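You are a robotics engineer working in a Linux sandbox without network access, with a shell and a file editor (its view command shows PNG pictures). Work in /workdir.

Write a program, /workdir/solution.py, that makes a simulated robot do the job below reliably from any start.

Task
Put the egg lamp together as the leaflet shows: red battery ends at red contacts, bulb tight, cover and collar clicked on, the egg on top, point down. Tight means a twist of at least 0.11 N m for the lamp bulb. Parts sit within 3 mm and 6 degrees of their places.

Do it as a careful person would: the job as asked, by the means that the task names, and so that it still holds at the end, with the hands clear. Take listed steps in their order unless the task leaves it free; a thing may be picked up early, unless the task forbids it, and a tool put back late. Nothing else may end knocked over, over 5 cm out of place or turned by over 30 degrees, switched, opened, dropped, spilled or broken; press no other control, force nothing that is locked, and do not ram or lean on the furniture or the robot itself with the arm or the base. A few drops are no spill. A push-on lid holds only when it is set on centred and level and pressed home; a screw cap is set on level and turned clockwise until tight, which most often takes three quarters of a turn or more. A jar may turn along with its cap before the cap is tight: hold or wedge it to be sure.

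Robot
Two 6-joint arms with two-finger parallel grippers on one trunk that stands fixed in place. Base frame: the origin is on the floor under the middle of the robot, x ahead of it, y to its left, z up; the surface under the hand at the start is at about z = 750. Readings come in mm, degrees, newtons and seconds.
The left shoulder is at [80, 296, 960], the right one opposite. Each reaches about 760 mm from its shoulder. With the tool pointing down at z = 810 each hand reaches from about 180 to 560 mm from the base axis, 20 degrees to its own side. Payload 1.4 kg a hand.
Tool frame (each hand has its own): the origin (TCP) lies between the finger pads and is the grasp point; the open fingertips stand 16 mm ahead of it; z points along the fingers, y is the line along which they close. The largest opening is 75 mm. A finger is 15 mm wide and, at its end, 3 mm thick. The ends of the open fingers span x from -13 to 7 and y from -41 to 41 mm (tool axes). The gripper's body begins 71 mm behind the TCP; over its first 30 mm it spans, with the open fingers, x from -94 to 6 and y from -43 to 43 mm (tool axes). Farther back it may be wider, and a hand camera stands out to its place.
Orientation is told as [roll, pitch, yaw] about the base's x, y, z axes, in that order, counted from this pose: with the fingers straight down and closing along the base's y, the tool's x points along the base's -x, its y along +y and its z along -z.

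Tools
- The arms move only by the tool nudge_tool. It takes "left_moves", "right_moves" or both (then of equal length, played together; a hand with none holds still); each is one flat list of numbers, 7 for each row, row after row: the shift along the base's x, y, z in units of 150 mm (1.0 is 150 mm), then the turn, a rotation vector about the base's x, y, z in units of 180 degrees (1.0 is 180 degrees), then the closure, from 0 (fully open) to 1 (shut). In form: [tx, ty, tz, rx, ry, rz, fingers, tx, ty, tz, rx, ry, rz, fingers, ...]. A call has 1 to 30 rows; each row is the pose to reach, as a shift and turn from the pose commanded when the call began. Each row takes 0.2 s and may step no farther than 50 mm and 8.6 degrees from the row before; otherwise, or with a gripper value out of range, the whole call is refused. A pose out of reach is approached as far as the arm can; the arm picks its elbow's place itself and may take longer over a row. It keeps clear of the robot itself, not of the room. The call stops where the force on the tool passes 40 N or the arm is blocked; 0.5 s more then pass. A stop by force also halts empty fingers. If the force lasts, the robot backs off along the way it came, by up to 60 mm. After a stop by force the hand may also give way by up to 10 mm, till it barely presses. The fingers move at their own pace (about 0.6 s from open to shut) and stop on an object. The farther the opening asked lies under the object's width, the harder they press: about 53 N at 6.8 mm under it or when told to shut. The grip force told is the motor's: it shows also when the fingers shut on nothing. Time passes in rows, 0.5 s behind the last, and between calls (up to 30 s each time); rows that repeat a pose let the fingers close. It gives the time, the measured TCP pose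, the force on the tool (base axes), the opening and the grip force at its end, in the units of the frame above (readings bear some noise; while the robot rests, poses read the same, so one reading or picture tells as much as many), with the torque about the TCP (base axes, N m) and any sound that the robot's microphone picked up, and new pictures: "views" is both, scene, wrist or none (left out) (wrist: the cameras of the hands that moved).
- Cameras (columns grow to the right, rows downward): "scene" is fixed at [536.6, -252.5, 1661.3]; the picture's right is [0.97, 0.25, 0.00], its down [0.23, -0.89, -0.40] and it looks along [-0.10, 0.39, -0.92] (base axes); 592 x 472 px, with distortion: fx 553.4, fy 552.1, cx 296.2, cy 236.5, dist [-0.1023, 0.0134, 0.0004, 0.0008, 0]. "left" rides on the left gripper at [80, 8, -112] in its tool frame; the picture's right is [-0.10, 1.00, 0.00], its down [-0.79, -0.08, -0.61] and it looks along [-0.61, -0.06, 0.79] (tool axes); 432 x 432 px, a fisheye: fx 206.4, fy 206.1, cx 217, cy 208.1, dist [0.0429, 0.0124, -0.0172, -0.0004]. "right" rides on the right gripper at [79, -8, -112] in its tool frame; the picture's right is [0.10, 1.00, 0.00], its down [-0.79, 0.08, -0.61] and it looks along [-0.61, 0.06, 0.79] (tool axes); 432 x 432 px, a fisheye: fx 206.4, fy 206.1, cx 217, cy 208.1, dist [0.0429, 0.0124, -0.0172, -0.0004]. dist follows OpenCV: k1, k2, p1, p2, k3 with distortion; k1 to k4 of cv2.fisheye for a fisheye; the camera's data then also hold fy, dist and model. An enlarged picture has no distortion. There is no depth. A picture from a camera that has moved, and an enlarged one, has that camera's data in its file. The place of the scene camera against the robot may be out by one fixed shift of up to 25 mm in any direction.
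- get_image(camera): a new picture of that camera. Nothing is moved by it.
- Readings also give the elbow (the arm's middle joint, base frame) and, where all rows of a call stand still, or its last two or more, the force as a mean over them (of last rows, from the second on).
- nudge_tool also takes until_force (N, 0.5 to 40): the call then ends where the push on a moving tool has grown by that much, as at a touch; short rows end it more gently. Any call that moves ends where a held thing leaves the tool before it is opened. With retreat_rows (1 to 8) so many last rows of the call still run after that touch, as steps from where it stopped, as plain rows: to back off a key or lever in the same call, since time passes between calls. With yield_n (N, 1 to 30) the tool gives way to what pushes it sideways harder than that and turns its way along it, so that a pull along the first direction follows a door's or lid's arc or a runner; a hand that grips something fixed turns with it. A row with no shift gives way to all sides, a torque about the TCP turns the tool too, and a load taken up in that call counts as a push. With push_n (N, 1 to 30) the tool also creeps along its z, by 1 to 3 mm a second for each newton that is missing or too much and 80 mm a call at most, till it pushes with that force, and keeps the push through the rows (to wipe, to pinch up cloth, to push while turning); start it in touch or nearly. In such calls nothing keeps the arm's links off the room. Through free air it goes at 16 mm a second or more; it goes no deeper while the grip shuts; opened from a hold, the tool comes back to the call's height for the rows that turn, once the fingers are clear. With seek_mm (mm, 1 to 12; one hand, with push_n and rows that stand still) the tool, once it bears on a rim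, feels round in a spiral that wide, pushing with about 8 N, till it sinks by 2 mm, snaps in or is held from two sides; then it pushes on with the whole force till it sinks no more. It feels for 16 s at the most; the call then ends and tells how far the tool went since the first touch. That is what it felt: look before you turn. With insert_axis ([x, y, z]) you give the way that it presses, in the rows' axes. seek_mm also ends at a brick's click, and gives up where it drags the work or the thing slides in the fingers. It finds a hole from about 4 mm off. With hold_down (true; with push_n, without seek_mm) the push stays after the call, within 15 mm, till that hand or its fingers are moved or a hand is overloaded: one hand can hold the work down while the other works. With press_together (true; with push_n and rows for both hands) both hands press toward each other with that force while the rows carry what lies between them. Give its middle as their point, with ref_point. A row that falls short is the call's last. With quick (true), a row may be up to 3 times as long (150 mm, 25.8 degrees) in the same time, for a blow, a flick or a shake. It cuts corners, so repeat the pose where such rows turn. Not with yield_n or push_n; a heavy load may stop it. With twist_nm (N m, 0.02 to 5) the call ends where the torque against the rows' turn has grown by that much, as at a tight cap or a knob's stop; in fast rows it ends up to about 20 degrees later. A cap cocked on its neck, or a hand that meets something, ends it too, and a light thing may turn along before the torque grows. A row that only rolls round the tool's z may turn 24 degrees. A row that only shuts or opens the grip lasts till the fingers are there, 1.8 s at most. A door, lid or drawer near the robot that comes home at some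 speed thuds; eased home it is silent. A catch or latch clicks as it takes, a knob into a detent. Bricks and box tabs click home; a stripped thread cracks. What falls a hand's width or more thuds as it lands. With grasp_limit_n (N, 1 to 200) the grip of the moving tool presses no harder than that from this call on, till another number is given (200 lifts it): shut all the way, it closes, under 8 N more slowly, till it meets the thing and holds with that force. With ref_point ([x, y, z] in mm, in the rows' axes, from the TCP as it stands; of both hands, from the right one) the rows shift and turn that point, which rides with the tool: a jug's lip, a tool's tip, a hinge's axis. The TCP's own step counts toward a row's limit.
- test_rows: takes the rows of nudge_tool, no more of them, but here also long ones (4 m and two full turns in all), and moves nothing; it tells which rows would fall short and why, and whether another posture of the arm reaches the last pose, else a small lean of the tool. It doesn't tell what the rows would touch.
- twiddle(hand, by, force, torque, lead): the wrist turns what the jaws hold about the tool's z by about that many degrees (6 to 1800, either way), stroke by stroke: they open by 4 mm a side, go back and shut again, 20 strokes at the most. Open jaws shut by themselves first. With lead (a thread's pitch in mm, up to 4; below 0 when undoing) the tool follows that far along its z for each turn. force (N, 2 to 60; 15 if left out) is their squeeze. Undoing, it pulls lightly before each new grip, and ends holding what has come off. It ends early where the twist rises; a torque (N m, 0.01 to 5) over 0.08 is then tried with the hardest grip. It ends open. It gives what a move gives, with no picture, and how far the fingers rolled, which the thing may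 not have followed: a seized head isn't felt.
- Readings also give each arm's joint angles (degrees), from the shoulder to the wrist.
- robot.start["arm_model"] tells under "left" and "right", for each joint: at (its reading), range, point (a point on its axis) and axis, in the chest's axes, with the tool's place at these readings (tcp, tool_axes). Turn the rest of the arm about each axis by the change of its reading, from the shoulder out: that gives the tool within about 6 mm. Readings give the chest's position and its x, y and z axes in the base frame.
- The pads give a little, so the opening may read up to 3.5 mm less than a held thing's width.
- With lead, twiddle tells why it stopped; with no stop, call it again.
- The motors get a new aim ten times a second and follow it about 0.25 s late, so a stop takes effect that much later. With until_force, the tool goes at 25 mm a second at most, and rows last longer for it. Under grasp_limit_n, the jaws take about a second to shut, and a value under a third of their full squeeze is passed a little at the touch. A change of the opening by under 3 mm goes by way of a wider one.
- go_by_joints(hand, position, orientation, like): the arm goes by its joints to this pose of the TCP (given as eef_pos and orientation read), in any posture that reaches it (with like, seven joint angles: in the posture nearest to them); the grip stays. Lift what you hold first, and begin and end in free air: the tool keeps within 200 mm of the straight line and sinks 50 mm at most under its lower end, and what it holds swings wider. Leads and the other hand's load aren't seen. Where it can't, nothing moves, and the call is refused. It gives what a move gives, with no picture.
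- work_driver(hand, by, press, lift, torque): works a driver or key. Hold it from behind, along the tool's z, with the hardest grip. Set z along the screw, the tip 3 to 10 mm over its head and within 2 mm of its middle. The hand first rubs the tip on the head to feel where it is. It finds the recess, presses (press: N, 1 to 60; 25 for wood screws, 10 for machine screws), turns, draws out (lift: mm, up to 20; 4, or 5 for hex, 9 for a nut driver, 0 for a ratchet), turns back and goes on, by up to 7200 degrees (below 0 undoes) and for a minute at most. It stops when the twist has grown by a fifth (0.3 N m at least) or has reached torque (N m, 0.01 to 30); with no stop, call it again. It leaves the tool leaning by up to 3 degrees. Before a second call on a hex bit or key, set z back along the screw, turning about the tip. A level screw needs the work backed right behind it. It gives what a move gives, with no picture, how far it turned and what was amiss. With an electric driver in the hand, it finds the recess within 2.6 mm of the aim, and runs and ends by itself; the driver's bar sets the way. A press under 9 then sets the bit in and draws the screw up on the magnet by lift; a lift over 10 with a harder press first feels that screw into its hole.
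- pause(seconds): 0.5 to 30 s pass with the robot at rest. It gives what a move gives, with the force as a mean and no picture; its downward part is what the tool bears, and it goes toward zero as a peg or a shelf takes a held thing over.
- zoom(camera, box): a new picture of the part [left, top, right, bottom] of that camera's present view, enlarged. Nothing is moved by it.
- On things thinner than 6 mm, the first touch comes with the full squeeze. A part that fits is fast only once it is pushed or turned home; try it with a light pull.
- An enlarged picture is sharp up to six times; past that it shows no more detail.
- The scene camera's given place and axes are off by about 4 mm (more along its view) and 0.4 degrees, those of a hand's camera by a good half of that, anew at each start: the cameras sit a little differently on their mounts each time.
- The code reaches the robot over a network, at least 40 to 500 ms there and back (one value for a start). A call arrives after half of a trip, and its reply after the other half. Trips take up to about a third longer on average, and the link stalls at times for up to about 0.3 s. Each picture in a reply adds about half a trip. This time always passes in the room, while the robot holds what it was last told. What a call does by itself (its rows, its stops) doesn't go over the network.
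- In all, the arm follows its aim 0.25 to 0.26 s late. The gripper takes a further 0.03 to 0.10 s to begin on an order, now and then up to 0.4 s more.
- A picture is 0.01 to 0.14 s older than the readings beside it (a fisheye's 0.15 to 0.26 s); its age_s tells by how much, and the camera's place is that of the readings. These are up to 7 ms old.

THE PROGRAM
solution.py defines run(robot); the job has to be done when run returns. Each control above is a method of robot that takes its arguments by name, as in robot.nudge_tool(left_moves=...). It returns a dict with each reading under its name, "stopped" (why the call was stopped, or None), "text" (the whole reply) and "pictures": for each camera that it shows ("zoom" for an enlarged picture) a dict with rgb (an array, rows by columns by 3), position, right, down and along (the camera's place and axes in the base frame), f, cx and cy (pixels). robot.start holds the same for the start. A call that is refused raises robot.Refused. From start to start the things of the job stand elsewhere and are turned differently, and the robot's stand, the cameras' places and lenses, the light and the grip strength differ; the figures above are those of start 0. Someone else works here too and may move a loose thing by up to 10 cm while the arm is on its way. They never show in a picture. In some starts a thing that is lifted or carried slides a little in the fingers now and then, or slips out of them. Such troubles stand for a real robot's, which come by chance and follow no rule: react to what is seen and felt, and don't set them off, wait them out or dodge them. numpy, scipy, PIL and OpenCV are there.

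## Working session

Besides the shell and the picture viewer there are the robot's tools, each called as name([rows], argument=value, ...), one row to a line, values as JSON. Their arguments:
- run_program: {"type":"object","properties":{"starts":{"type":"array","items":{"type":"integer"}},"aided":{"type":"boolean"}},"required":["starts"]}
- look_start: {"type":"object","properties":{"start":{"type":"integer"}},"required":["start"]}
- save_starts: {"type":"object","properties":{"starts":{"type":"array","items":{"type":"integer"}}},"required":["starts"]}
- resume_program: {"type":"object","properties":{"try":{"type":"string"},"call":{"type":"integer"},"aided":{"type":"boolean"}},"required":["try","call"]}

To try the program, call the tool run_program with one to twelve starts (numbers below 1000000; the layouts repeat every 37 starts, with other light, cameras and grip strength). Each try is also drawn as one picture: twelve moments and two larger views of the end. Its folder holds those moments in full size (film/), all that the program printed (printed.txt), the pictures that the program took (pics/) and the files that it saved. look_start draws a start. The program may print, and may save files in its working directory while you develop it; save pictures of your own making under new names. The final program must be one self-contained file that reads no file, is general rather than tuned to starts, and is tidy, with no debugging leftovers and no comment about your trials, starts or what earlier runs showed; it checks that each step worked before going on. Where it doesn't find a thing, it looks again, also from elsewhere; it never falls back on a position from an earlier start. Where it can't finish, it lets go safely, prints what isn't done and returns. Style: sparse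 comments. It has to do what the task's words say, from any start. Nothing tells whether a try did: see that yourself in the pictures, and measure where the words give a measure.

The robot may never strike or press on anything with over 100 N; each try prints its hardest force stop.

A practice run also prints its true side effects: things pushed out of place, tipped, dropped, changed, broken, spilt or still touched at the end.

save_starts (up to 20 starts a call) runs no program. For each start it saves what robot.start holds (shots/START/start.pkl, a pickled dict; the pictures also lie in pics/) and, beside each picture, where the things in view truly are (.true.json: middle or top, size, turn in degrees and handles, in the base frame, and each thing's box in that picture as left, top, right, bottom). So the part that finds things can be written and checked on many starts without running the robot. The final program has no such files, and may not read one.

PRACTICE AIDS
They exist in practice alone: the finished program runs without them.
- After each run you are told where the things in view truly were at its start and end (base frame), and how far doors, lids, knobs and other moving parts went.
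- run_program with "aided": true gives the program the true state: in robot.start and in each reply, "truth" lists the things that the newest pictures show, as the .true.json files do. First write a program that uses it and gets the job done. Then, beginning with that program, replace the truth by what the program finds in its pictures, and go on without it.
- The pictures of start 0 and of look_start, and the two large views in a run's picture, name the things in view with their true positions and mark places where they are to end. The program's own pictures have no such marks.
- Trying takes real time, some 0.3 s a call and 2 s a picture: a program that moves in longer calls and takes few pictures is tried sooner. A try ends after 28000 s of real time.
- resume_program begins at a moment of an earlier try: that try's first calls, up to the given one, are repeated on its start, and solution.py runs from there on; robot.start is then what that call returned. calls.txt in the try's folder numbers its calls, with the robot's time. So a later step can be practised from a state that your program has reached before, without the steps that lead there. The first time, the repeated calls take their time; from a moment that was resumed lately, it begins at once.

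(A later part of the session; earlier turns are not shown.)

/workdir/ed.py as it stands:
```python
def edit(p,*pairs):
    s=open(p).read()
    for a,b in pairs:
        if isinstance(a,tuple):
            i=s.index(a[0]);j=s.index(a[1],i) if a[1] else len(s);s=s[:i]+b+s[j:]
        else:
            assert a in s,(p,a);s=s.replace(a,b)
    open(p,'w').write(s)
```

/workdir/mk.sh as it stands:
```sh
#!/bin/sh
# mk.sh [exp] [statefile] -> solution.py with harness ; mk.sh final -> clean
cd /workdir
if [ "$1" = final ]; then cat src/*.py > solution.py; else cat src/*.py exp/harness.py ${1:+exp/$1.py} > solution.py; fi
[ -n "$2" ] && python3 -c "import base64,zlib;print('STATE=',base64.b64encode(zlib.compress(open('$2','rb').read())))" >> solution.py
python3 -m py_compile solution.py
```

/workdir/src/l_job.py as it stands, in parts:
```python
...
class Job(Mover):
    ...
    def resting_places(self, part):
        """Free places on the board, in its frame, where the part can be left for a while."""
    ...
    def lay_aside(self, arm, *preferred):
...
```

```bash
cd /workdir && cat src/g_see.py src/h_plan.py
```

```text
# ---------------------------------------------------------------- looking

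def levelled(T):
    return pose([T[0, 3], T[1, 3], TABLE], rz(yaw_of(T)))


def heading(hand, point):
    d = point - shoulder(hand)
    return math.degrees(math.atan2(d[1], d[0]))


def span(hand, points):
    return np.linalg.norm((points - shoulder(hand))[..., :2], axis=-1)


class Watcher:
    """Keeps track of where the things and the hands truly are."""

    def __init__(self, robot):
        self.robot, self.belief = robot, Belief()
        self.scene, self.left, self.right = SceneCamera(robot), Arm(robot, "left"), Arm(robot, "right")
        self.board, self.base, self.scale = Thing("board"), Thing("base"), Thing("scale")
        self.parts = [Thing(n) for n in ("collar", "battery", "battery", "lens", "cover", "chimney", "egg", "bulb")]
        self.mounted, self.fixed = {}, []
        self.redness = {1: 0.0, -1: 0.0}
        self.table_edge = None
        self.belief.reset(self.scene, spread(10, 0.4))
        for arm in (self.left, self.right):
            self.belief.reset(arm, Arm.UNKNOWN)

    def others(self, *but):
        return [t for t in [self.board, self.base, self.scale] + self.parts if t.T is not None and t not in but]

    def loose(self):
        return [part for part in self.parts if part not in self.mounted]

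    def gap(self, points, *ignored):
        """The least distance from the points to the table and the things, up to 30 mm."""
        least = min(30.0, points[:, 2].min() - TABLE)
        for thing in self.others(*ignored):
            local = apply(inv(thing.T), points)
            local = local[thing.shape.bounds.distance(local) < least]
            if len(local):
                least = min(least, thing.shape.distance(local).min())
        return least

    def looks_of(self, thing):
        """The shape to seek for a thing, and the screens that may hide it."""
        own = self.fixed if thing is self.base else []
        shape = Assembly([(thing.shape, pose())] + [(part.shape, self.mounted[part]) for part in own])
        return shape, [(t.shape, t.T) for t in self.others(thing, *own)]

    def ground(self, middle, reach, step):
        """A lattice of places on the table and the board."""
        P = lattice([middle[0], middle[1], TABLE], reach, step)
        if self.board.T is not None:
            inset = ([125, 155] - abs(apply(inv(self.board.T), P)[:, :2])).min(1)
            P[:, 2] += BOARD_TOP * ramp(inset, -20, 5)
        return P

    def put(self, thing, T, doubt):
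        thing.T = T
        self.belief.reset(thing, doubt)

    def carry_mounted(self):
        for part, place in self.mounted.items():
            part.T = self.base.T @ place

    def read_contacts(self, view):
        """Gather, for each battery bay, how much redder its +x contact looks than the other."""
        for bay in self.redness:
            tabs = np.array([[(BAY_X + end * 27.8, bay * BAY_Y + y, z) for y in (-3, 3) for z in (36, 44)] for end in (1, -1)])
            red = sample(colour(view, "red"), view.project(apply(self.base.T, tabs)))[..., 0].mean(1)
            self.redness[bay] += red[0] - red[1]

    def fade_play(self, arm):
        """An arm's play is new once it has moved some way."""
        d = difference(arm.T, arm.last_seen_from)
        share = math.exp(-(norm(d[:3]) + 3 * norm(d[3:]) + 3) / 150)
        arm.last_seen_from = arm.T
        first = self.belief.slots[arm].start + 9
        self.belief.blend(slice(first, first + 6), share, (1 - share ** 2) * Arm.PLAY)
        arm.errors[9:] *= share

    def sight(self, eye, view, thing, guesses=()):
        """Find the thing about where it is expected in that view and learn from it."""
        doubt = self.belief.relative(thing, eye)[1]
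        reach = 3 * math.sqrt(np.linalg.eigvalsh(doubt[:3, :3]).max())
        step = max(reach / 8, 2.5 / view.scale(thing.T[:3, 3]))
        leans = product(*([0] if sd < 3.5 else [-1.5 * sd, 0, 1.5 * sd] for sd in np.sqrt(doubt.diagonal()[3:])))
        slants = [(rot(lean) @ thing.T[:3, :3], 0) for lean in leans]
        shape, screens = self.looks_of(thing)
        guesses = guesses or likely_poses([view], shape, slants, lattice(thing.T[:3, 3], reach, step), step, 3)
        fit = best_fit([view], shape, guesses + [thing.T], doubt, min(2 * step, 6), screens, thing.T, 0.88)
        if fit.score < 0.5 or difference(fit.T, thing.T) @ np.linalg.solve(doubt, difference(fit.T, thing.T)) > 36:
            return False
        self.belief.update(thing, eye, fit)
        eye.place(view)
        if thing is self.base and not self.mounted:
            self.read_contacts(view)
        if thing in self.mounted:
            self.mounted[thing] = inv(self.base.T) @ thing.T
        self.carry_mounted()
        return True

    def search(self, thing, views, middle, reach, enough=0.7):
        """Seek the thing within `reach` of a place, in each way that it can rest; returns how well it matches."""
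        kind, best = thing.kind, Fit(0.0, None, None)
        places = self.ground(middle, reach, kind.step)
        shape, screens = self.looks_of(thing)
        if thing in self.parts:
            places = places[np.minimum(span("left", places), span("right", places)) < 650]
            places[(abs(apply(inv(self.base.T), places)[:, :2]) < (85, 57.5)).all(1), 2] = TABLE + PLATE
        for other in self.others(thing, self.board, self.base, *self.mounted):
            places = places[other.shape.bounds.distance(apply(inv(other.T), places + 12 * UP)) > -5]
        for guess in (T for rest in kind.rests if len(places) for T in likely_poses(views, shape, rest, places, kind.step, 6)):
            fit = refine(views, shape, guess, thing.doubt(10, 10) + spread(3, 0.3), kind.step, screens)
            rests = thing not in self.parts or abs(self.gap(apply(fit.T, thing.shape.skin), thing)) < 6
            best = fit if rests and fit.score > max(best.score, 0.48) else best
            if best.score > enough:
                break
        if best.score:
            self.put(thing, levelled(best.T) if kind.lean < 0.1 else best.T, thing.doubt(3, 4))
            self.carry_mounted()
        return best.score

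    def find_board(self, view):
        """The board fixes the frame in which everything else is placed."""
        kind = self.board.kind
        guesses = likely_poses([view], kind.shape, kind.rests[0], self.ground((450, 0), 450, kind.step), kind.step, 12)
        fit = best_fit([view], kind.shape, guesses, spread(15, (0.4, 0.4, 10)), kind.step)
        if fit.score > 0.55:
            self.put(self.board, levelled(fit.T), spread(0.02, 0.01))
            self.scene.T = self.board.T @ inv(fit.T) @ self.scene.T
            self.sight(self.scene, self.scene.place(view), self.board)
        return fit.score > 0.55

    def find_table_edge(self, views):
        """The table's edge runs somewhere in front of the board."""
        line = Shape([], [[(-150, 0, 0), (400, 0, 0)]], 12.0)
        places = apply(self.board.T, np.outer(np.arange(150, 350, 4), [0, -1, 0]))
        slants = [(self.board.T[:3, :3] @ rz(a), 0) for a in np.arange(-30, 31, 1.5)]
        fit = best_fit(views, line, likely_poses(views, line, slants, places, 4, 4), spread((5, 5, 1), (0.1, 0.1, 2)), 4)
        self.table_edge = fit.T if fit.score > 0.35 else self.board.T @ pose((0, -165, 0))

    def align_fingers(self, arm, views):
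        """Correct where the camera sits on the hand, from the fingers' edges."""
        for view in views:
            view.T, view.screens = arm.given_mount, []
        shape = finger_edges(75)
        places = np.concatenate([lattice(UP * z, 10, 1) for z in range(-8, 9, 2)])
        guesses = likely_poses(views, shape, upright(0), places, 1, 4)
        fit = best_fit(views, shape, guesses, spread(4, 0.05), 1.5, expected=pose())
        if fit.score > 0.45:
            arm.mount = inv(fit.T) @ arm.given_mount
        return fit.score > 0.45

    def register(self, arm, view):
        """Learn the arm's errors from the board, even where they are still large."""
        arm.place(view)
        self.fade_play(arm)
        arm.place(view)
        (shape, screens), T = self.looks_of(self.board), self.board.T
        slants = [(rot([a, b, c]) @ T[:3, :3], 0) for a in (-6, 0, 6) for b in (-6, 0, 6) for c in range(-9, 10, 3)]
        places = np.concatenate([lattice(T[:3, 3] + unit(T[:3, 3] - view.T[:3, 3]) * d, 80, 6) for d in (-24, 0, 24)])
        fit = best_fit([view], shape, likely_poses([view], shape, slants, places, 6, 6) + [T], spread(30, 5), 8, screens)
        return fit.score > 0.5 and self.sight(arm, view, self.board, [fit.T])

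    def look(self, arm, thing, view=None):
        """Measure the thing afresh with the hand's camera; False if it is not about where it was."""
        self.fade_play(arm)
        if thing in self.mounted:
            self.belief.reset(thing, spread(4, 4))
        else:
            self.belief.blend(self.belief.slots[thing], 1.0, thing.doubt(2.5, 1.5))
        return self.sight(arm, arm.place(view) if view else arm.zoom(thing.skin()), thing)

    def look_at_load(self, arm, view=None):
        """Measure how the thing lies in the fingers; False if it can't be made out."""
        thing = arm.load
        view = arm.place(view) if view else arm.zoom(apply(arm.T @ arm.grasp, thing.shape.skin))
        R = arm.T[:3, :3]
        doubt = spread((3, 0.7, 3), (2, 8, 2), R)
        screens = self.looks_of(thing)[1]
        fit = refine([view], thing.shape, thing.T, spread((3, 0.7, 3), 2, R), 2.0, screens)
        if fit.score < 0.75:
            slants = [(rot(R[:, 1] * a) @ thing.T[:3, :3], 0) for a in range(-24, 25, 4)]
            places = thing.T[:3, 3] + lattice((0, 0, 0), 14, 1) @ R[:, [0, 2, 1]].T
            other = best_fit([view], thing.shape, likely_poses([view], thing.shape, slants, places, 1, 5), doubt, 1.5, screens, thing.T)
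            fit = other if other.score > fit.score else fit
        if fit.score > 0.45:
            arm.grasp, thing.T = inv(arm.T) @ fit.T, fit.T
        return fit.score > 0.45


# ---------------------------------------------------------------- planning grips and ways

# `point` of the thing comes to lie at `pad` of the tool, with the fingertips no lower than `floor`.
Grip = namedtuple("Grip", "width point pad floor force spins", defaults=(range(0, 360, 10),))
GRIPS = {
    "battery": [Grip(26, (0, 0, 0), (-0.5, 0, 10), -99, 30)],
    "cover": [Grip(11.6, (0, 0, 18), (-2, 0, 8), 10.5, 200, (90, 270)), Grip(40.6, (0, 0, 18), (-2, 0, 8), 10.5, 200, (0, 180))],
    "bulb": [Grip(30, (0, 0, 9), (0, 0, 6), -99, 25)],
    "chimney": [Grip(54, (0, 0, 24), (-3, 0, 5), -99, 30)],
    "lens": [Grip(47, (0, 0, 6), (-1, 0, 11.5), 1.5, 25)],
    "collar": [Grip(56, (0, 0, 3), (-2, 0, 8), -7, 25)],
    "egg": [Grip(45, (0, 0, 3), (-3, 0, 6), -99, 10)],
}
BOSS_GRIP = Grip(47, SOCKET + 36 * UP, (-1, 0, 10), PLATE + 3, 200)
TAB_GRIPS = [Grip(width, (BAY_X + x, y, 45), (-0.5, 0, 10), 38, 200, [a + half for a in spins for half in (0, 180)])
             for width, spins in ((14, range(-30, 31, 10)), (2, (80, 90, 100))) for x in (-27.8, 27.8) for y in (-BAY_Y, BAY_Y)]
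HANDLE_GRIPS = [Grip(11.6, (BAY_X, 0, 72), (-2, 0, 8), 66, 200, (90, 270))]
RISE = {"battery": 30, "cover": 32, "bulb": 20, "chimney": 27, "lens": 19, "collar": 19, "egg": 20, "base": 0}

Stand = namedtuple("Stand", "cost hold opening")
Transfer = namedtuple("Transfer", "cost arm grip pick")


def hold_pose(grip, lean, spin):
    """The tool's pose in the frame of the thing that it holds."""
    R = rz(spin) @ ry(-lean) @ FINGERS_DOWN
    p = grip.point - R @ grip.pad
    lowest = p[2] + min(R[2] @ corner for corner in ((6, 0, 16), (-7, 0, 16), (-28, 0, -11)))
    return pose(p + UP * max(0.0, grip.floor - lowest), R)


def backed(T, by):
    return shifted(T, -by * T[:3, 2])


def stand_off(thing, hold):
    """How far the tool must draw back for its fingertips to be clear of the thing."""
    skin = apply(inv(hold), thing.shape.skin)
    return 24 - skin[(abs(skin[:, 0]) < 20) & (abs(skin[:, 1]) < 45), 2].min(initial=0)


def tilt_of(tool):
    return math.degrees(math.acos(np.clip(-tool[2, 2], -1, 1)))


class Planner(Watcher):
    """Chooses grips and free ways among the things."""

    def best_stand(self, arm, thing, T, grip, holds, bound=99.0):
        """The best of the holds for taking or leaving the thing at pose T, if any is feasible."""
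        ranked = []
        for hold in holds:
            tool = T @ hold
            if tilt_of(tool) < 85 and arm.room(tool) > 3:
                away = [tool, shifted(tool, RISE[thing.name] * UP), backed(tool, stand_off(thing, hold))]
                room = min(arm.room(P) for P in away)
                slope = math.degrees(math.asin(tool[2, 1]))
                cost = ((tilt_of(tool) - 10) / 18) ** 2 + (slope / 15) ** 2 + (max(0, 25 - room) / 15) ** 2
                if room > 3:
                    ranked.append((cost + (arm.joints_for(tool)[5] / 120) ** 2, hold, away))
        best = Stand(bound, None, None)
        for cost, hold, (tool, risen, drawn) in sorted(ranked, key=lambda r: r[0]):
            if cost >= best.cost:
                break
            for opening in (min(75, round(grip.width + 18)), round(grip.width + 7)):
                skin = hand_shape(opening, True).skin
                gap = self.gap(np.concatenate([apply(P, skin) for P in (tool, between(tool, drawn, 0.3), drawn)]), thing)
                total = cost + (max(0, 8 - min(gap, opening - grip.width - 2)) / 4) ** 2
                if gap > 1.5 and total < best.cost and (thing is arm.load or thing.shape.distance(apply(hold, skin)).min() > 2):
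                    best = Stand(total, hold, opening)
        return best if best.hold is not None else None

    def transfer(self, thing, source, goal):
        """The best way for one of the arms to carry the thing between two poses in one grip."""
        best = Transfer(99.0, None, None, None)
        for arm in (self.right, self.left):
            for grip in GRIPS[thing.name]:
                for lean in sorted(range(-130, 131, 10), key=lambda a: abs(a - 10)):
                    holds = [hold_pose(grip, lean, spin) for spin in grip.spins]
                    pick = self.best_stand(arm, thing, source, grip, holds, best.cost)
                    leave = pick and self.best_stand(arm, thing, goal, grip, holds, best.cost - pick.cost)
                    if leave:
                        best = Transfer(pick.cost + leave.cost, arm, grip, pick)
        return best

    def raised(self, arm, T, level):
        """The tool lifted to a level, and drawn in or tipped where it doesn't reach so high."""
        T = shifted(T, UP * max(0.0, level - T[2, 3]))
        out = rz(heading(arm.name, T[:3, 3]))
        for _ in range(30):
            q = arm.joints_for(T)
            if q[2] < JOINT_MIN[2]:
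                T = shifted(T, -8 * out[:, 0])
            elif abs(q[3]) > JOINT_MAX[3]:
                T = stepped(T, np.r_[0, 0, 0, -2 * np.sign(q[3]) * out[:, 1]])
        return T

    def skin_of(self, arm):
        """Points on the hand and on what it holds, in the tool's frame."""
        skin = hand_shape(round(max(arm.width, arm.opening)), True).skin
        return np.r_[skin, apply(arm.grasp, arm.load.shape.skin)] if arm.load else skin

    def free_way(self, arm, goal, step):
        """Readings along the lowest way to the goal that keeps clear of everything."""
        skin = self.skin_of(arm)
        ends = [(T, self.gap(apply(T, skin), arm.load)) for T in (arm.aim, goal)]
        for level in np.arange(min(arm.aim[2, 3], goal[2, 3]) - 1, max(goal[2, 3], 1020), 15):
            corners = [arm.aim, self.raised(arm, arm.aim, level), self.raised(arm, goal, level), goal]
            legs = [arm.swing(A, B, step) for A, B in zip(corners, corners[1:])]
            way = [reading for leg in legs for reading in leg + leg[-1:] * (len(leg) > 1)]
            probes = (arm.true(P) for A, B in zip(corners, corners[1:]) for P in arm.swing(A, B, 12))
            if all(self.gap(apply(P, skin), arm.load) >= min([20] + [gap - 1.5 + 0.2 * norm(P[:2, 3] - T[:2, 3]) for T, gap in ends])
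                   for P in probes):
                break
        return way

    def travel(self, arm, goal, rest=3):
        return arm.play(self.free_way(arm, goal, 22 if arm.load else 38), rest)

    def viewpoint(self, arm, target, distance, spin=0, tilt=0):
        """A high tool pose whose camera sees the target above the fingers."""
        for tilt in range(tilt, 70, 3):
            R = rz(heading(arm.name, target)) @ ry(-tilt) @ rz(spin) @ FINGERS_DOWN
            T = pose(target - distance * R @ unit([-0.2, 0, 1]) - R @ arm.mount[:3, 3], R)
            T[2, 3] = max(T[2, 3], TABLE + 165)
            while self.gap(apply(T, hand_shape(75, True).skin), arm.load) < 30:
                T[2, 3] += 20
            if arm.room(T) > 4:
                break
        return T
```

```bash
cd /workdir && cat src/i_survey.py src/j_hands.py
```

```text
# ---------------------------------------------------------------- moving the cameras about

PARKED = {"left": np.array([-30.0, -3, 108, 70, 90, -50]), "right": np.array([-25.0, -3, 108, 70, 90, -50])}


class Surveyor(Planner):
    """Takes the hands' cameras to where they find things."""

    def park(self, arm):
        goal = arm.true(forward(arm.name, PARKED[arm.name]))
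        if norm(difference(goal, arm.aim)) > 15:
            self.travel(arm, goal, 0)

    def use(self, arm):
        self.park(self.left if arm is self.right else self.right)

    def calibrate(self, arm):
        """Look at the board from several postures; returns the views that could be placed."""
        middle, beside = self.board.T[:3, 3], apply(self.board.T, (130, -70, 0))
        if arm is self.left:
            stops = [(middle, 330, 0, 0), (middle, 270, 70, 0), (middle, 300, 0, 25), (middle, 270, -70, 0)]
        else:
            stops = [(middle, 330, 0, 0), (middle, 270, -70, 0), (beside, 300, 0, 25), (beside, 270, 60, 0)]
        stops += [(middle, 350, 35, 10), (middle, 350, -35, 10), (middle, 280, 0, 0)]
        self.use(arm)
        waiting, placed, fingers, aligned = [View(self.robot.start["pictures"][arm.name])], [], [], False
        for i, stop in enumerate(stops):
            if i > 3 and len(placed) > 3:
                break
            self.travel(arm, self.viewpoint(arm, *stop), 4)
            waiting.append(arm.snap())
            if not aligned:
                fingers.append(arm.zoom(apply(arm.T, [(6, 41, 15), (6, -41, 15), (6, 45, -11), (6, -45, -11)])))
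                aligned = i > 0 and self.align_fingers(arm, fingers)
            while aligned and waiting:
                view = waiting.pop(0)
                if self.register(arm, view):
                    placed.append(view)
                    if self.base.T is not None:
                        self.sight(arm, view, self.base)
        if len(placed) < 3:
            raise Trouble("the %s hand's camera does not find the board" % arm.name)
        return placed[-4:]

    def overview(self):
        for arm in (self.left, self.right):
            self.park(arm)
        return self.scene.snap()

    def survey(self):
        view = self.overview()
        if self.board.T is None and not self.find_board(view):
            raise Trouble("the board is not in sight")
        middle = self.board.T[:3, 3]
        self.search(self.base, [view], middle, 480)
        views = self.calibrate(self.left)
        near = self.calibrate(self.right) + [self.scene.place(view)]
        self.find_table_edge(near)
        self.search(self.scale, near[-3:], apply(self.board.T, (450, -50, 0)), 220)
        if self.base.T is None:
            self.refind(self.base)
        regions = {"egg": (apply(self.board.T, EGG_RING), 230)}
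        scores = [self.search(part, views + near, *regions.get(part.name, (middle, 330))) for part in self.parts]
        for part, score in zip(self.parts, scores):
            if not self.confirm(part, score):
                self.refind(part)

    def visit(self, point, distance, spin=0, tilt=0):
        """Point the camera of the nearer hand at a place."""
        arm = min((self.left, self.right), key=lambda a: span(a.name, point) + 100 * bool(a.load))
        self.use(arm)
        self.travel(arm, self.viewpoint(arm, point, distance, spin, tilt))
        return arm

    def confirm(self, thing, score):
        """Make sure of a doubtful find, and of which way round a lying egg points, in an enlarged picture."""
        def lying():
            return thing.name == "egg" and angle(thing.T[:3, 2], UP) > 15

        if thing is self.base or not score or (score > 0.7 and not lying()):
            return score > 0
        view = self.visit(thing.T[:3, 3], 240).zoom(thing.T[:3, 3] + 1.3 * (thing.skin() - thing.T[:3, 3]))
        score = self.search(thing, [view], thing.T[:3, 3], 10, enough=1)
        if lying() and abs(angle(thing.T[:3, 2], UP) - EGG_LYING) < 10:
            R = rz(math.degrees(math.atan2(thing.T[1, 2], thing.T[0, 2]))) @ ry(EGG_LYING)
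            self.put(thing, pose(thing.T[:3, 3], R), spread(3, 1))
        return score > 0.55

    def refind(self, thing):
        """Seek a thing that has moved, first near its old place and then farther off, from more viewpoints."""
        if thing in self.mounted:
            self.refind(self.base)
            if any(self.look_again(thing, spin) for spin in (-40, 40)):
                return
            del self.mounted[thing]
        middle = np.r_[(self.board if thing.T is None else thing).T[:2, 3], TABLE]
        views = []
        for spin, distance, reach in ((-30, 280, 0), (30, 280, 150), (None, None, 150), (0, 350, 300), (60, 350, 480)):
            views.append(self.visit(middle, distance, spin).snap() if distance else self.overview())
            if reach and self.confirm(thing, self.search(thing, views, middle, reach)):
                return
        raise Lost(thing)

    def take_stock(self):
        """With the arms out of the way, check that the loose things are still where they were."""
        view = self.overview()
        for thing in [self.base] + self.loose():
            shape, screens = self.looks_of(thing)
            if refine([view], shape, thing.T, thing.doubt(3, 2) + spread(0.5, 0.1), 3, screens).score < 0.42:
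                self.refind(thing)

    def inspect(self, arm, part):
        """Measure how the part sits on the base; False if it isn't seen there."""
        view = arm.zoom(np.r_[part.skin(), self.base.skin()])
        if not self.look(arm, self.base, view):
            raise Lost(self.base)
        return self.look(arm, part, None if part.name == "egg" else view)

    def look_again(self, part, spin=0):
        return self.inspect(self.visit(part.T[:3, 3], 220, spin, 21), part)


# ---------------------------------------------------------------- handling things

FINGERTIP = np.array([5.0, 0, 16])


def spins_of(thing):
    """The turns about its own axis that leave the thing looking the same."""
    return (0, 180) if thing.name == "cover" else range(0, 360, 5)


def clicked(arm):
    return "snap" in arm.heard or "click" in arm.heard


class Handler(Surveyor):
    """Takes, sets down, presses and turns things."""

    def take(self, arm, thing, grip, stand):
        """Close the fingers on the thing, following it by sight."""
        self.use(arm)
        planned, back = thing.T, stand_off(thing, stand.hold)
        arm.opening = stand.opening
        self.travel(arm, backed(thing.T @ stand.hold, back))
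        if not self.look(arm, thing):
            raise Lost(thing)
        moved = difference(thing.T, planned)
        if norm(moved[:3]) > 8 or norm(moved[3:]) > 10:
            raise Trouble("the %s has moved" % thing.name)
        T = thing.T @ stand.hold
        arm.slide(*[backed(T, back - 3)] * 2, T, step=5, rest=3)
        if norm(arm.T[:3, 3] - T[:3, 3]) > 7:
            raise Trouble("the fingers do not get round the %s" % thing.name)
        if self.look(arm, thing) and norm((thing.T @ stand.hold - T)[:3, 3]) > 1:
            arm.slide(thing.T @ stand.hold, step=3, rest=2)
        grasp = inv(arm.T) @ thing.T
        arm.close(grip.force)
        arm.grip = grip
        if not arm.holding() or arm.width > grip.width + 4:
            raise Trouble("the fingers missed the %s" % thing.name)
        arm.load, arm.grasp = thing, shifted(grasp, (0, -apply(grasp, grip.point)[1], 0))

    def release(self, arm, opening):
        thing, hold = arm.load, inv(arm.grasp)
        arm.relax()
        self.put(thing, arm.T @ arm.grasp, thing.doubt(1, 2))
        arm.open(opening)
        arm.slide(backed(arm.aim, stand_off(thing, hold)), step=5, rest=2)

    def pick(self, thing, transfer):
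        arm = transfer.arm
        self.take(arm, thing, transfer.grip, transfer.pick)
        self.mounted.pop(thing, None)
        arm.slide(shifted(arm.aim, RISE[thing.name] * UP), step=6, rest=2)
        self.check_load(arm)

    def check_load(self, arm, view=None):
        if not arm.holding():
            raise Lost(arm.load)
        if not self.look_at_load(arm, view) and view:
            self.look_at_load(arm)

    def leaving_stand(self, arm, goal):
        holds = [pose(R=rz(a)) @ inv(arm.grasp) for a in spins_of(arm.load)]
        return self.best_stand(arm, arm.load, goal, arm.grip, holds)

    def set_down(self, arm, support, place, stand, rise):
        """Lower the held thing by sight to a place in the support's frame."""
        thing, place = arm.load, place @ stand.hold @ arm.grasp

        def tool(height):
            return shifted(support.T @ place, height * UP + aside) @ inv(arm.grasp)

        def measure():
            view = arm.zoom(np.r_[apply(arm.T @ arm.grasp, thing.shape.skin), support.skin()])
            self.check_load(arm, view)
            if not self.look(arm, support, view) and support is self.base:
                raise Lost(support)

        def sinks_to(height):
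            arm.slide(tool(height), step=3, rest=1)
            return arm.T[2, 3] - tool(max(height, 0))[2, 3] < 4

        aside = np.zeros(3)
        self.travel(arm, tool(rise + 4))
        for offset in (0, 1.2, -1.2):
            aside = offset * unit((arm.T - arm.camera())[:3, 3] * (1, 1, 0))
            for height in (rise - 3, rise - 5):
                measure()
                arm.slide(tool(height), step=4, rest=3)
            if sinks_to(rise - 15) and sinks_to(-2):
                return
            arm.slide(tool(rise + 4), step=5, rest=3)
        raise Trouble("the %s does not go into its place" % thing.name)

    def click_home(self, arm):
        """Press down, harder and harder, until a catch is heard."""
        start = arm.aim
        for depth in (4, 9, 15, 22):
            if clicked(arm):
                break
            arm.slide(shifted(start, -depth * UP), step=2, rest=1)
        return clicked(arm)

    def press(self, arm, part, top, opening):
        """Press a part home on both sides of its middle, with the fingertips under the wrist."""
        self.use(arm)
        R = rz(heading(arm.name, part.T[:3, 3])) @ ry(-11) @ FINGERS_DOWN

        def tool(height):
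            return pose(part.T[:3, 3] + (top + height) * UP - R @ FINGERTIP, R)

        arm.opening = opening
        self.travel(arm, tool(30))
        if not self.inspect(arm, part):
            raise Lost(part)
        arm.slide(tool(26), tool(0), step=5, rest=2)
        arm.heard = ""
        heard = self.click_home(arm)
        arm.slide(tool(30), step=6, rest=3)
        return heard

    def longest_stroke(self, arm, bulb):
        """The hold on the bulb that allows the longest clockwise turn, and that turn."""
        options, skin = [], hand_shape(48, True).skin
        for lean in range(0, 31, 5):
            holds = [hold_pose(GRIPS["bulb"][0], lean, -a) for a in range(0, 360, 5)]
            free = [min(arm.room(T), arm.room(backed(T, 45))) > 8 and self.gap(apply(T, skin), bulb) > 6 for T in bulb.T @ holds]
            for i, hold in enumerate(holds):
                options.append((5 * (free[i:] + free[:i] + [False]).index(False) - 5, lean, hold))
        sweep, _, hold = max(options, key=lambda option: option[0] - 2 * option[1])
        if sweep < 60:
            raise Trouble("the bulb is out of reach")
        return Stand(0, hold, 48), sweep

    def screw(self, arm, bulb):
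        """Turn the bulb clockwise, stroke by stroke, until it has twice held against the twist."""
        turned = 0
        while turned < 1500:
            self.mounted[bulb] = pose(SOCKET + UP * self.mounted[bulb][2, 3])
            self.carry_mounted()
            stand, sweep = self.longest_stroke(arm, bulb)
            self.take(arm, bulb, GRIPS["bulb"][0], stand)
            tight = self.turn(arm, sweep - 20, 0.15) and self.turn(arm, 25, 0.25)
            turned += sweep - 20
            self.release(arm, stand.opening)
            arm.realign()
            if not self.inspect(arm, bulb):
                raise Lost(bulb)
            if tight:
                return
        raise Trouble("the bulb does not come tight")

    def turn(self, arm, by, twist):
        """Turn the held bulb down its thread; True if the twist stopped it."""
        axis, start = pose((arm.aim @ arm.grasp)[:3, 3]), arm.aim
        way = [axis @ pose(-UP * a / 90, rz(-a)) @ inv(axis) @ start for a in np.linspace(0, by, 2 + by // 7)[1:]]
        return "torque" in (arm.slide(*way, step=12, may_stop=True, twist_nm=twist)["stopped"] or "")
```

```bash
cd /workdir && cat src/k_base.py src/l_job.py exp/harness.py exp/e8.py
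```

```text
# ---------------------------------------------------------------- bringing the base within reach

class Mover(Handler):
    """Slides the base over the table to where the right hand can work on it."""

    def obstacles(self, things):
        """Points, as complex numbers, that the sliding base must keep clear of."""
        points = [P[P[:, 2] < TABLE + 45] for P in (t.skin() for t in things)]
        points += [P + 18 * unit((P - t.T[:3, 3]) * (1, 1, 0)) for P, t in zip(points, things) if t in self.parts]
        points.append(apply(self.table_edge, np.outer(np.arange(-200, 600, 10), [1, 0, 0]) - (0, 8, 0)))
        return np.unique((np.concatenate(points)[:, :2] / 4).round() @ [4, 4j])

    def base_gaps(self, sockets, yaws, obstacles):
        """How far the base would be from the obstacles, with its socket at each of these places."""
        at = sockets[:, :2] @ [1, 1j]
        near = obstacles[abs(obstacles - at.mean()) < 360]
        local = (near - at[:, None]) * np.exp(-1j * np.radians(yaws))[..., None] + SOCKET[0]
        x, y = abs(local.real) - 85, abs(local.imag) - 57.5
        gaps = (np.hypot(np.maximum(x, 0), np.maximum(y, 0)) + np.minimum(np.maximum(x, y), 0)).min(1)
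        return np.minimum(gaps, apply(inv(self.table_edge), sockets)[:, 1] - 40)

    def base_cost(self, sockets, yaw):
        bays = sockets + rz(yaw)[:, 0] * (BAY_X - SOCKET[0])
        return (np.maximum(span("right", sockets) - 435, 0) / 32) ** 2 + (np.maximum(span("right", bays) - 450, 0) / 40) ** 2

    def base_way(self, things):
        """A way among these things that brings the base within easy reach, and what its end costs."""
        start, yaw, obstacles = apply(self.base.T, SOCKET), yaw_of(self.base.T), self.obstacles(things)
        places = lattice(apply(self.board.T, (230, -130, 0)), 170, 10)
        goals = []
        for turn in range(-180, 181, 15):
            gaps = self.base_gaps(places, np.array(yaw + turn), obstacles)
            costs = self.base_cost(places, yaw + turn) + abs(turn) / 60 + span("left", places) / 100 - np.minimum(gaps, 30) / 12
            goals += [(c, turn, p) for c, p in zip(costs[gaps > 12], places[gaps > 12])]
        first = self.base_gaps(start[None], np.array(yaw), obstacles)[0]
        t = np.linspace(0, 1, 21)
        for cost, turn, goal in sorted(goals, key=lambda g: g[0])[:150:3]:
            ways = []
            for via in lattice((start + goal) / 2, 60, 30):
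                for delay, early, late in ((0, 0.4, 1), (0.3, 0, 1), (1, 0.25, 0.75), (2, 0, 0.5)):
                    P = np.outer((1 - t) ** 2, start) + np.outer(2 * t * (1 - t), via) + np.outer(t * t, goal)
                    yaws = yaw + turn * ramp(t, early, late)
                    spare = (self.base_gaps(P, yaws, obstacles) - np.minimum(first - 1 + 20 * t, 6))[1:].min()
                    ways.append((min(spare, 6) - norm(via - (start + goal) / 2) / 60 - delay, spare, P, yaws))
            _, spare, P, yaws = max(ways, key=lambda w: w[0])
            if spare > 0:
                return cost, [pose(p, rz(a)) @ pose(-SOCKET) for p, a in zip(P, yaws)]
        return math.inf, None

    def base_grips(self):
        """What the base can be held by as it stands, the best hold first."""
        on = [part.name for part in self.mounted]
        return [BOSS_GRIP] * ("bulb" not in on) + HANDLE_GRIPS * (len(self.fixed) > 2) + TAB_GRIPS * (not on)

    def drag_base(self, way, grips, most_lean):
        """Slide the base as far along the way as one grip allows; False if no grip reaches it."""
        arm, base, options = self.right, self.base, []
        for grip in grips:
            for hold in (hold_pose(grip, lean, spin) for lean in range(0, most_lean + 1, 5) for spin in grip.spins):
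                count = next((i for i, T in enumerate(way) if min(arm.room(backed(T @ hold, 25)), arm.room(T @ hold)) < min(4 + i, 10)), len(way))
                stand = count > len(way) / 4 and self.best_stand(arm, base, base.T, grip, [hold])
                if stand:
                    options.append((stand.cost + 8 * (1 - count / len(way)), grip, stand, count))
        for _, grip, stand, count in sorted(options, key=lambda o: o[0]):
            skin = hand_shape(stand.opening, True).skin
            count = next((i for i, T in enumerate(way[:count]) if self.gap(apply(T @ stand.hold, skin), base, *self.mounted) < min(1 + i, 8)), count)
            if count > len(way) / 4:
                self.take(arm, base, grip, stand)
                arm.slide(*[T @ stand.hold for T in way[1:count]], step=10, rest=2)
                self.release(arm, stand.opening)
                if not self.search(base, [arm.snap()], base.T[:3, 3], 50):
                    raise Lost(base)
                return True
        return False

    def tow_base(self):
        """Pull a far base a little way in by whatever part of it is nearest."""
        start, obstacles = apply(self.base.T, SOCKET), self.obstacles(self.others(self.base, *self.mounted))
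        inward, steps = heading("right", self.base.T[:3, 3]) + 180, np.arange(0, 81, 10)

        def merit(a):
            return min(20, self.base_gaps(start + np.outer(steps, rz(inward + a)[:, 0]), np.array(yaw_of(self.base.T)), obstacles)[2:].min()) - abs(a) / 8

        pull = rz(inward + max(range(-50, 51, 10), key=merit))[:, 0]
        if not self.drag_base([shifted(self.base.T, pull * d) for d in steps], self.base_grips(), 55):
            raise Trouble("the base is out of reach")


# ---------------------------------------------------------------- the job

HOMES = {"cover": pose((BAY_X, 0, 54.5)), "bulb": pose(SOCKET + 64 * UP), "chimney": pose(SOCKET + 67 * UP),
         "lens": pose(SOCKET + 106 * UP), "collar": pose(SOCKET + 117.5 * UP), "egg": pose(SOCKET + 147 * UP)}
BULB_TIGHT = pose(SOCKET + 58 * UP)
PRESSED_AT = {"cover": (7.3, 52), "collar": (11, 43)}


class Job(Mover):
    """Puts the lamp together."""

    workplace = None

    def draw_base_near(self):
        """Slide the base to where the right hand reaches it well, unless it still stands there."""
        def cost_at(T):
            return self.base_cost(apply(T, [SOCKET]), yaw_of(T))[0]

        if self.workplace is not None and cost_at(self.base.T) < cost_at(self.workplace) * 1.3 + 4:
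            return
        for _ in range(8):
            best, clear_way = self.base_way(self.others(self.base, *self.parts))
            if clear_way is None or cost_at(self.base.T) < cost_at(clear_way[-1]) * 1.2 + 1.5:
                break
            for arm in self.laden():
                self.lay_aside(arm)
            cost, way = self.base_way(self.others(self.base, *self.mounted))
            if cost > best + 2.5:
                part = min(self.loose(), key=lambda p: min(self.base.shape.bounds.distance(apply(inv(T), p.skin())).min() for T in clear_way))
                if self.move_aside(part, clear_way[-1] @ dict(self.steps())[part]):
                    continue
            if way is None or norm(difference(way[-1], self.base.T)) < 25:
                break
            if not self.drag_base(way, self.base_grips()[:1], 35):
                self.tow_base()
        self.workplace = self.base.T

    def laden(self):
        return [arm for arm in (self.right, self.left) if arm.load]

    def resting_places(self, part):
        """Free places on the board, in its frame, where the part can be left for a while."""
        def free(T):
            skin = apply(self.board.T @ T, part.shape.skin)
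            return self.gap(skin[skin[:, 2] > TABLE + 13], part, self.board) > 12

        fittings = self.board.shape.skin[self.board.shape.skin[:, 2] > BOARD_TOP + 1]
        stances = part.kind.rests[1][::2] if part.name == "egg" else part.kind.rests[0][::3]
        places, spots = [], []
        for p in sorted(lattice((0, 0, BOARD_TOP), 170, 15), key=lambda p: span("right", apply(self.board.T, p))):
            if len(spots) < 4 and len(places) < 8 and abs(p[0]) < 85 and abs(p[1]) < 115 and all(norm(p - s) > 25 for s in spots):
                here = [pose(p + height * UP, R) for R, height in stances]
                here = [T for T in here if part.shape.bounds.distance(apply(inv(T), fittings)).min() > 3 and free(T)]
                places += here
                spots += [p] * bool(here)
        in_ring = pose(EGG_RING + 40 * UP)
        return [in_ring] if part.name == "egg" and free(in_ring) and self.transfer(part, part.T, self.board.T @ in_ring).cost < 12 else places

    def lay_aside(self, arm, *preferred):
        for places in (preferred, self.resting_places(arm.load)):
            options = [(self.leaving_stand(arm, self.board.T @ place), place) for place in places]
            if any(stand for stand, _ in options):
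                stand, place = min(options, key=lambda option: option[0].cost if option[0] else math.inf)
                self.use(arm)
                self.set_down(arm, self.board, place, stand, 17)
                return self.release(arm, stand.opening)
        raise Trouble("there is no place to leave the %s" % arm.load.name)

    def move_aside(self, part, goal=None, bound=90.0):
        """Move the part to the resting place from which the goal is best reached; False if that costs more than the bound."""
        options = []
        for place in self.resting_places(part):
            first = self.transfer(part, part.T, self.board.T @ place)
            then = 0 if goal is None or not first.arm else self.transfer(part, self.board.T @ place, goal).cost
            options.append((first.cost + then, first, place))
        cost, first, place = min(options, key=lambda option: option[0], default=(bound, None, None))
        if cost < bound:
            self.pick(part, first)
            self.lay_aside(first.arm, place)
        return cost < bound

    def fetch(self, part, home):
        """Take the part up in a grip in which it can be left at its home; returns the arm and its stand there."""
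        for _ in range(5):
            for arm in self.laden():
                stand = arm.load is part and self.leaving_stand(arm, self.base.T @ home)
                if stand:
                    return arm, stand
                self.lay_aside(arm, self.resting_places(arm.load))
            direct = self.transfer(part, part.T, self.base.T @ home)
            if direct.cost < 4 or not self.move_aside(part, self.base.T @ home, direct.cost - 3):
                if not direct.arm:
                    break
                self.pick(part, direct)
        raise Trouble("no hand can bring the %s to its place" % part.name)

    def sits(self, part, home):
        """Whether the part was last seen in its place."""
        if part not in self.mounted:
            return False
        seen = self.mounted[part]
        off = seen[:3, 3] - home[:3, 3]
        lowest = -9 if part.name == "bulb" else -3.5
        return norm(off[:2]) < 3 and lowest < off[2] < 3.5 and angle(seen[:3, 2], home[:3, 2]) < 4.5

    def mount(self, part, home):
        fast = part.name not in PRESSED_AT
        if not self.sits(part, home):
            self.draw_base_near()
            arm, stand = self.fetch(part, home)
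            self.use(arm)
            arm.heard = ""
            self.set_down(arm, self.base, home, stand, RISE[part.name])
            fast = fast or self.click_home(arm)
            self.release(arm, stand.opening)
            self.mounted[part] = inv(self.base.T) @ part.T
            if not (self.inspect(arm, part) and self.sits(part, home)) and not self.look_again(part):
                raise Lost(part)
            if not self.sits(part, home):
                raise Trouble("the %s does not sit right" % part.name)
        if not fast and not self.press(self.right, part, *PRESSED_AT[part.name]):
            raise Trouble("the %s does not click" % part.name)
        if part.name == "bulb":
            home = BULB_TIGHT
            self.screw(self.right, part)
            if not self.sits(part, home):
                raise Trouble("the bulb sticks before it is home")
        self.mounted[part] = home
        self.fixed.append(part)

    def free_hands(self):
        """Get the hands clear of whatever they touch; returns the things that they no longer hold."""
        dropped = []
        for arm in (self.right, self.left):
            arm.relax()
            if arm.load:
                arm.play([arm.command], 3)
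                arm.load.T = arm.T @ arm.grasp
            if arm.load and (arm.load not in self.loose() or not arm.holding()):
                dropped, arm.load = dropped + [arm.load], None
            if not arm.load and not arm.opening:
                arm.open(arm.width + 12)
            if self.gap(apply(arm.T, self.skin_of(arm)), arm.load) < 8:
                arm.slide(shifted(arm.T, 30 * UP) if arm.load else backed(arm.T, 35), step=5, rest=2)
            arm.realign()
        return dropped

    def recover(self, trouble):
        for thing in dict.fromkeys(trouble.lost + self.free_hands()):
            self.refind(thing)

    def steps(self):
        named = {part.name: part for part in self.parts}
        bays = [pose((BAY_X, bay * BAY_Y, 43), ry(math.copysign(90, red))) for bay, red in self.redness.items()]
        batteries = [part for part in self.parts if part.name == "battery"]
        return list(zip(batteries, bays)) + [(named[name], home) for name, home in HOMES.items()]

    def persist(self, action, *arguments):
        trouble = None
        for _ in range(7):
            try:
                if trouble:
                    self.recover(trouble)
                return action(*arguments)
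            except Trouble as new:
                trouble = new
        raise trouble

    def work(self):
        self.persist(self.survey)
        self.persist(self.draw_base_near)
        for part, home in self.steps():
            self.persist(self.take_stock)
            self.persist(self.mount, part, home)

    def withdraw(self):
        for arm in self.laden():
            self.lay_aside(arm)
        for arm in (self.right, self.left):
            self.park(arm)


def run(robot):
    job = Job(robot)
    try:
        job.work()
        print("The lamp is put together.")
    except Trouble as trouble:
        print("Not done: %s (%s)." % (", ".join(part.name for part, _ in job.steps() if part not in job.fixed), trouble))
    try:
        if len(job.fixed) < len(job.parts):
            job.persist(job.free_hands)
        job.persist(job.withdraw)
    except Trouble as trouble:
        print("The hands are not clear: %s." % trouble)


import pickle, time, builtins, traceback
np.set_printoptions(precision=1,suppress=True,linewidth=220)
_lf=open(globals().get('OUT','out.txt'),'w');_t0=time.time();DRAW=globals().get('DRAW')
def log(*a): builtins.print(*a,file=_lf,flush=True)
class Rec:
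    def __init__(s,robot):
        global RB;RB=s
        s.robot=robot;s.log=[];s.Refused=robot.Refused;s.start=robot.start;s.truth={};s.n=-1;s.job=None
        s.add('start',{},robot.start);s.board=s.truth.get('board')
    def add(s,name,kw,r):
        s.n+=1
        d={k:v for k,v in r.items() if k!='pictures'}
        d['pictures']={c:{k:(v if k!='rgb' else cv2.imencode('.png',np.asarray(v,np.uint8))[1]) for k,v in p.items()} for c,p in r.get('pictures',{}).items()}
        if DRAW is None:
            with open('log.pkl','ab') as f:pickle.dump((name,kw,d),f)
        new={}
        for t in r.get('truth') or []: new.setdefault({'white duck egg':'egg','boiled egg':'x'}.get(t['name'],t['name'].split()[-1]),[]).append(t)
        if r.get('pictures'): s.truth.update(new)
    def __getattr__(s,name):
        def f(**kw):
            r=getattr(s.robot,name)(**kw);s.add(name,kw,r)
            if name in('twiddle','pause'): log(s.n,name,kw,extra(r))
            return r
        return f
def extra(r):
    return ' | '.join(l for l in r['text'].split('\n') if not l.startswith(('left_','right_','chest','clock','left joints','right joints')) and l.strip())
def told(th,T=None):
    "believed minus true centre, true tilt and yaw"
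    J=RB.job;T=th.T if T is None else T
    if not RB.board or th.name not in RB.truth or T is None or J.board.T is None:return ''
    b=RB.board[0];A=pose(b['centre'][:2]+[750],rz(b['yaw']))@inv(J.board.T);T=A@T
    p=T[:3,3]+UP*{'base':24.5,'board':15,'scale':9}.get(th.name,0);t=min(RB.truth[th.name],key=lambda t:norm(p-t['centre']))
    return f"|err {p-t['centre']} tilt {angle(T[:3,2],UP):.1f} true {t['centre']} t{t['tilt']} y{t['yaw']}"
def patch(cls,name,after):
    old=getattr(cls,name)
    def f(*a,**k):
        r=old(*a,**k);after(r,*a,**k);return r
    setattr(cls,name,f)
_refine=refine;FITS=[]
def refine(views,shape,T,doubt,slack,screens=(),expected=None):
    f=_refine(views,shape,T,doubt,slack,screens,expected);FITS.append((f,views,shape,screens,T if expected is None else expected,[(v.T,v.screens) for v in views]));return f
def fits(tag):
    if not FITS:return 'nofit'
    f,views,shape,screens,T,st=max(FITS,key=lambda f:f[0].score);sc=sorted((round(g[0].score,2) for g in FITS),reverse=True)[:3];FITS.clear()
    if DRAW is None and len(views)==1 and tag.split()[0] in('sight','load'):
        names={id(k.shape):n for n,k in KINDS.items()};J=RB.job;arm=min((J.left,J.right),key=lambda a:norm(a.camera()[:3,3]-st[0][0][:3,3]));mem=getattr(shape,'members',[(shape,0)])
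        with open('fits.pkl','ab') as o:pickle.dump(dict(n=RB.n,tag=tag+f' {f.score:.2f}',name=names[id(mem[0][0])],members=[(names[id(s)],X) for s,X in mem[1:]],T=f.T,prior=T,cam=st[0][0],hand=(arm.width,st[0][1][0][1]) if st[0][1] else None,arm=arm.name,screens=[(names[id(s)],X) for s,X in screens]),o)
    if DRAW: DRAW(RB.n,tag+f' {f.score:.2f}',views,st,shape,f.T,screens)
    return f'{sc} d{difference(f.T,T)}'
def on_play(r,arm,readings,rest=0,may_stop=False,**k):
    log(RB.n,f"t{r['clock']:.0f}/{time.time()-_t0:.0f}",arm.name[0],len(readings),'at',arm.T[:3,3],'q',arm.joints_for(arm.T).round().astype(int),'lag',difference(arm.reading,readings[-1]),'F',r[arm.name+'_wrist_force'],'w',arm.width,r[arm.name+'_gripper_force'],k or '',extra(r)[:300])
patch(Arm,'play',on_play)
patch(Watcher,'sight',lambda r,s,eye,view,th,*a,**k:log('  ',RB.n,'sight',eye.name,th.name,r,fits('sight '+th.name),told(th)))
patch(Watcher,'search',lambda r,s,th,*a,**k:log('  ',RB.n,'search',th.name,r,fits('search '+th.name),told(th)))
patch(Watcher,'look_at_load',lambda r,s,arm,*a,**k:log('  ',RB.n,'load',r,fits('load'),'in hand',arm.grasp[:3,3],(arm.grasp[:3,2]*57.3),told(arm.load) if arm.load else ''))
patch(Watcher,'align_fingers',lambda r,s,arm,*a:log('  ',RB.n,'fingers',arm.name,r,fits('fingers')))
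patch(Watcher,'find_table_edge',lambda r,s,*a:log('  ',RB.n,'edge',fits('edge'),yaw_of(s.table_edge),s.table_edge[:2,3].sum()))
patch(Watcher,'register',lambda r,s,arm,v:log('  ',RB.n,'register',r,fits('reg'),arm.errors))
def before(cls,name,g):
    old=getattr(cls,name)
    def f(*a,**k):g(*a,**k);return old(*a,**k)
    setattr(cls,name,f)
before(Handler,'take',lambda s,arm,th,g,st:log('  ',RB.n,'TAKE',th.name,arm.name,g.width,'cost %.1f'%st.cost,'lean',round(tilt_of(st.hold)),'tilt',round(tilt_of(th.T@st.hold)),st.opening))
before(Job,'recover',lambda s,t:log('  ',RB.n,'TROUBLE',t))
patch(Handler,'set_down',lambda r,s,arm,sup,place,*a,**k:log('  ',RB.n,'SET',arm.load.name,'at',(inv(sup.T)@arm.T@arm.grasp)[:3,3],'want',place[:3,3]))
patch(Surveyor,'inspect',lambda r,s,arm,part,*a,**k:log('  ',RB.n,'CHECK',part.name,s.mounted[part][:3,3],s.mounted[part][:3,2]*57.3,'TRUE',truerel(part)))
patch(Mover,'base_way',lambda r,s,*a:log('   way',round(r[0],1),r[1] and (r[1][-1][:2,3],round(yaw_of(r[1][0])),round(yaw_of(r[1][-1])))))
before(Surveyor,'refind',lambda s,th:log('  ',RB.n,'REFIND',th.name,fits('stock'),told(th)))
patch(Surveyor,'take_stock',lambda r,s:(log('  ',RB.n,'stock',[round(f[0].score,2) for f in FITS]),FITS.clear()))
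patch(Handler,'longest_stroke',lambda r,s,*a:log('   stroke',r[1]))
def truerel(th):
    if 'base' not in RB.truth or th.name not in RB.truth:return ''
    b=RB.truth['base'][0];B=inv(pose(b['centre'][:2]+[750],rz(b['yaw'])))
    return [(apply(B,t['centre']).round(1).tolist(),t['tilt'],wrap(t['yaw']-b['yaw'])) for t in RB.truth[th.name] if norm(apply(B,t['centre']))<200]
def members(j): return [j.scene,j.left,j.right,j.board,j.base,j.scale]+j.parts
def checkpoint(j,tag):
    M=members(j);ix=M.index
    st=dict(P=j.belief.P,slots={ix(m):v for m,v in j.belief.slots.items()},mounted={ix(m):v for m,v in j.mounted.items()},
        fixed=[ix(m) for m in j.fixed],job={k:v for k,v in vars(j).items() if k in('redness','table_edge','workplace')},board=RB.board,
        lens={c:{**{k:v for k,v in p.items() if k!='rgb'},'shape':np.shape(p['rgb'])} for c,p in RB.first['pictures'].items()},
        M=[{k:v for k,v in vars(m).items() if k in('T','errors','opening','command','given_mount','mount','last_seen_from')} for m in M])
    log('CHECKPOINT',tag,RB.n)
    if DRAW is None:pickle.dump(st,open(f'state_{RB.n}.pkl','wb'))
def start_job(rb):
    "a fresh job, or the saved one when resuming"
    if 'STATE' not in globals():
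        rb.first=rb.start;return Job(rb),False
    import base64,zlib
    st=pickle.loads(zlib.decompress(base64.b64decode(STATE)))
    rb.first=rb.start={**rb.start,'pictures':{c:{**p,'rgb':np.zeros(p['shape'],np.uint8)} for c,p in st['lens'].items()}};rb.board=st['board']
    j=Job(rb);M=members(j);j.belief.P=st['P'];j.belief.slots={M[i]:v for i,v in st['slots'].items()};j.mounted={M[i]:v for i,v in st['mounted'].items()}
    vars(j).update(st['job']);j.fixed=[M[i] for i in st['fixed']]
    for m,d in zip(M,st['M']):vars(m).update(d)
    return j,True
_init=Watcher.__init__
def _i(s,*a):RB.job=s;_init(s,*a)
Watcher.__init__=_i
_run=globals().get('run')
def run(robot):
    rb=Rec(robot)
    try: (globals().get('experiment') or _run)(rb)
    except Exception: log(traceback.format_exc());builtins.print(traceback.format_exc().split('\n')[-2][:150])
    log('END',RB.n,round(time.time()-_t0))
def experiment(robot):
    j,resumed=start_job(robot)
    try:
        if not resumed: j.persist(j.survey);checkpoint(j,'survey')
        j.persist(j.draw_base_near);checkpoint(j,'base')
        for part,home in j.steps():
            if part in j.fixed:continue
            j.persist(j.take_stock);j.persist(j.mount,part,home);checkpoint(j,part.name)
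    except Trouble as t:
        log('FAILED',t);print('FAILED',t);j.persist(j.free_hands)
    j.persist(j.withdraw);j.scene.snap()
    for p in j.parts:log('FINAL',p.name,truerel(p))
```

```bash
cd /workdir && python3 - <<'E'
from ed import edit
edit('src/l_job.py',("self.lay_aside(arm, self.resting_places(arm.load))","self.lay_aside(arm)"))
E
./mk.sh e8
```

```text
(no output)
```

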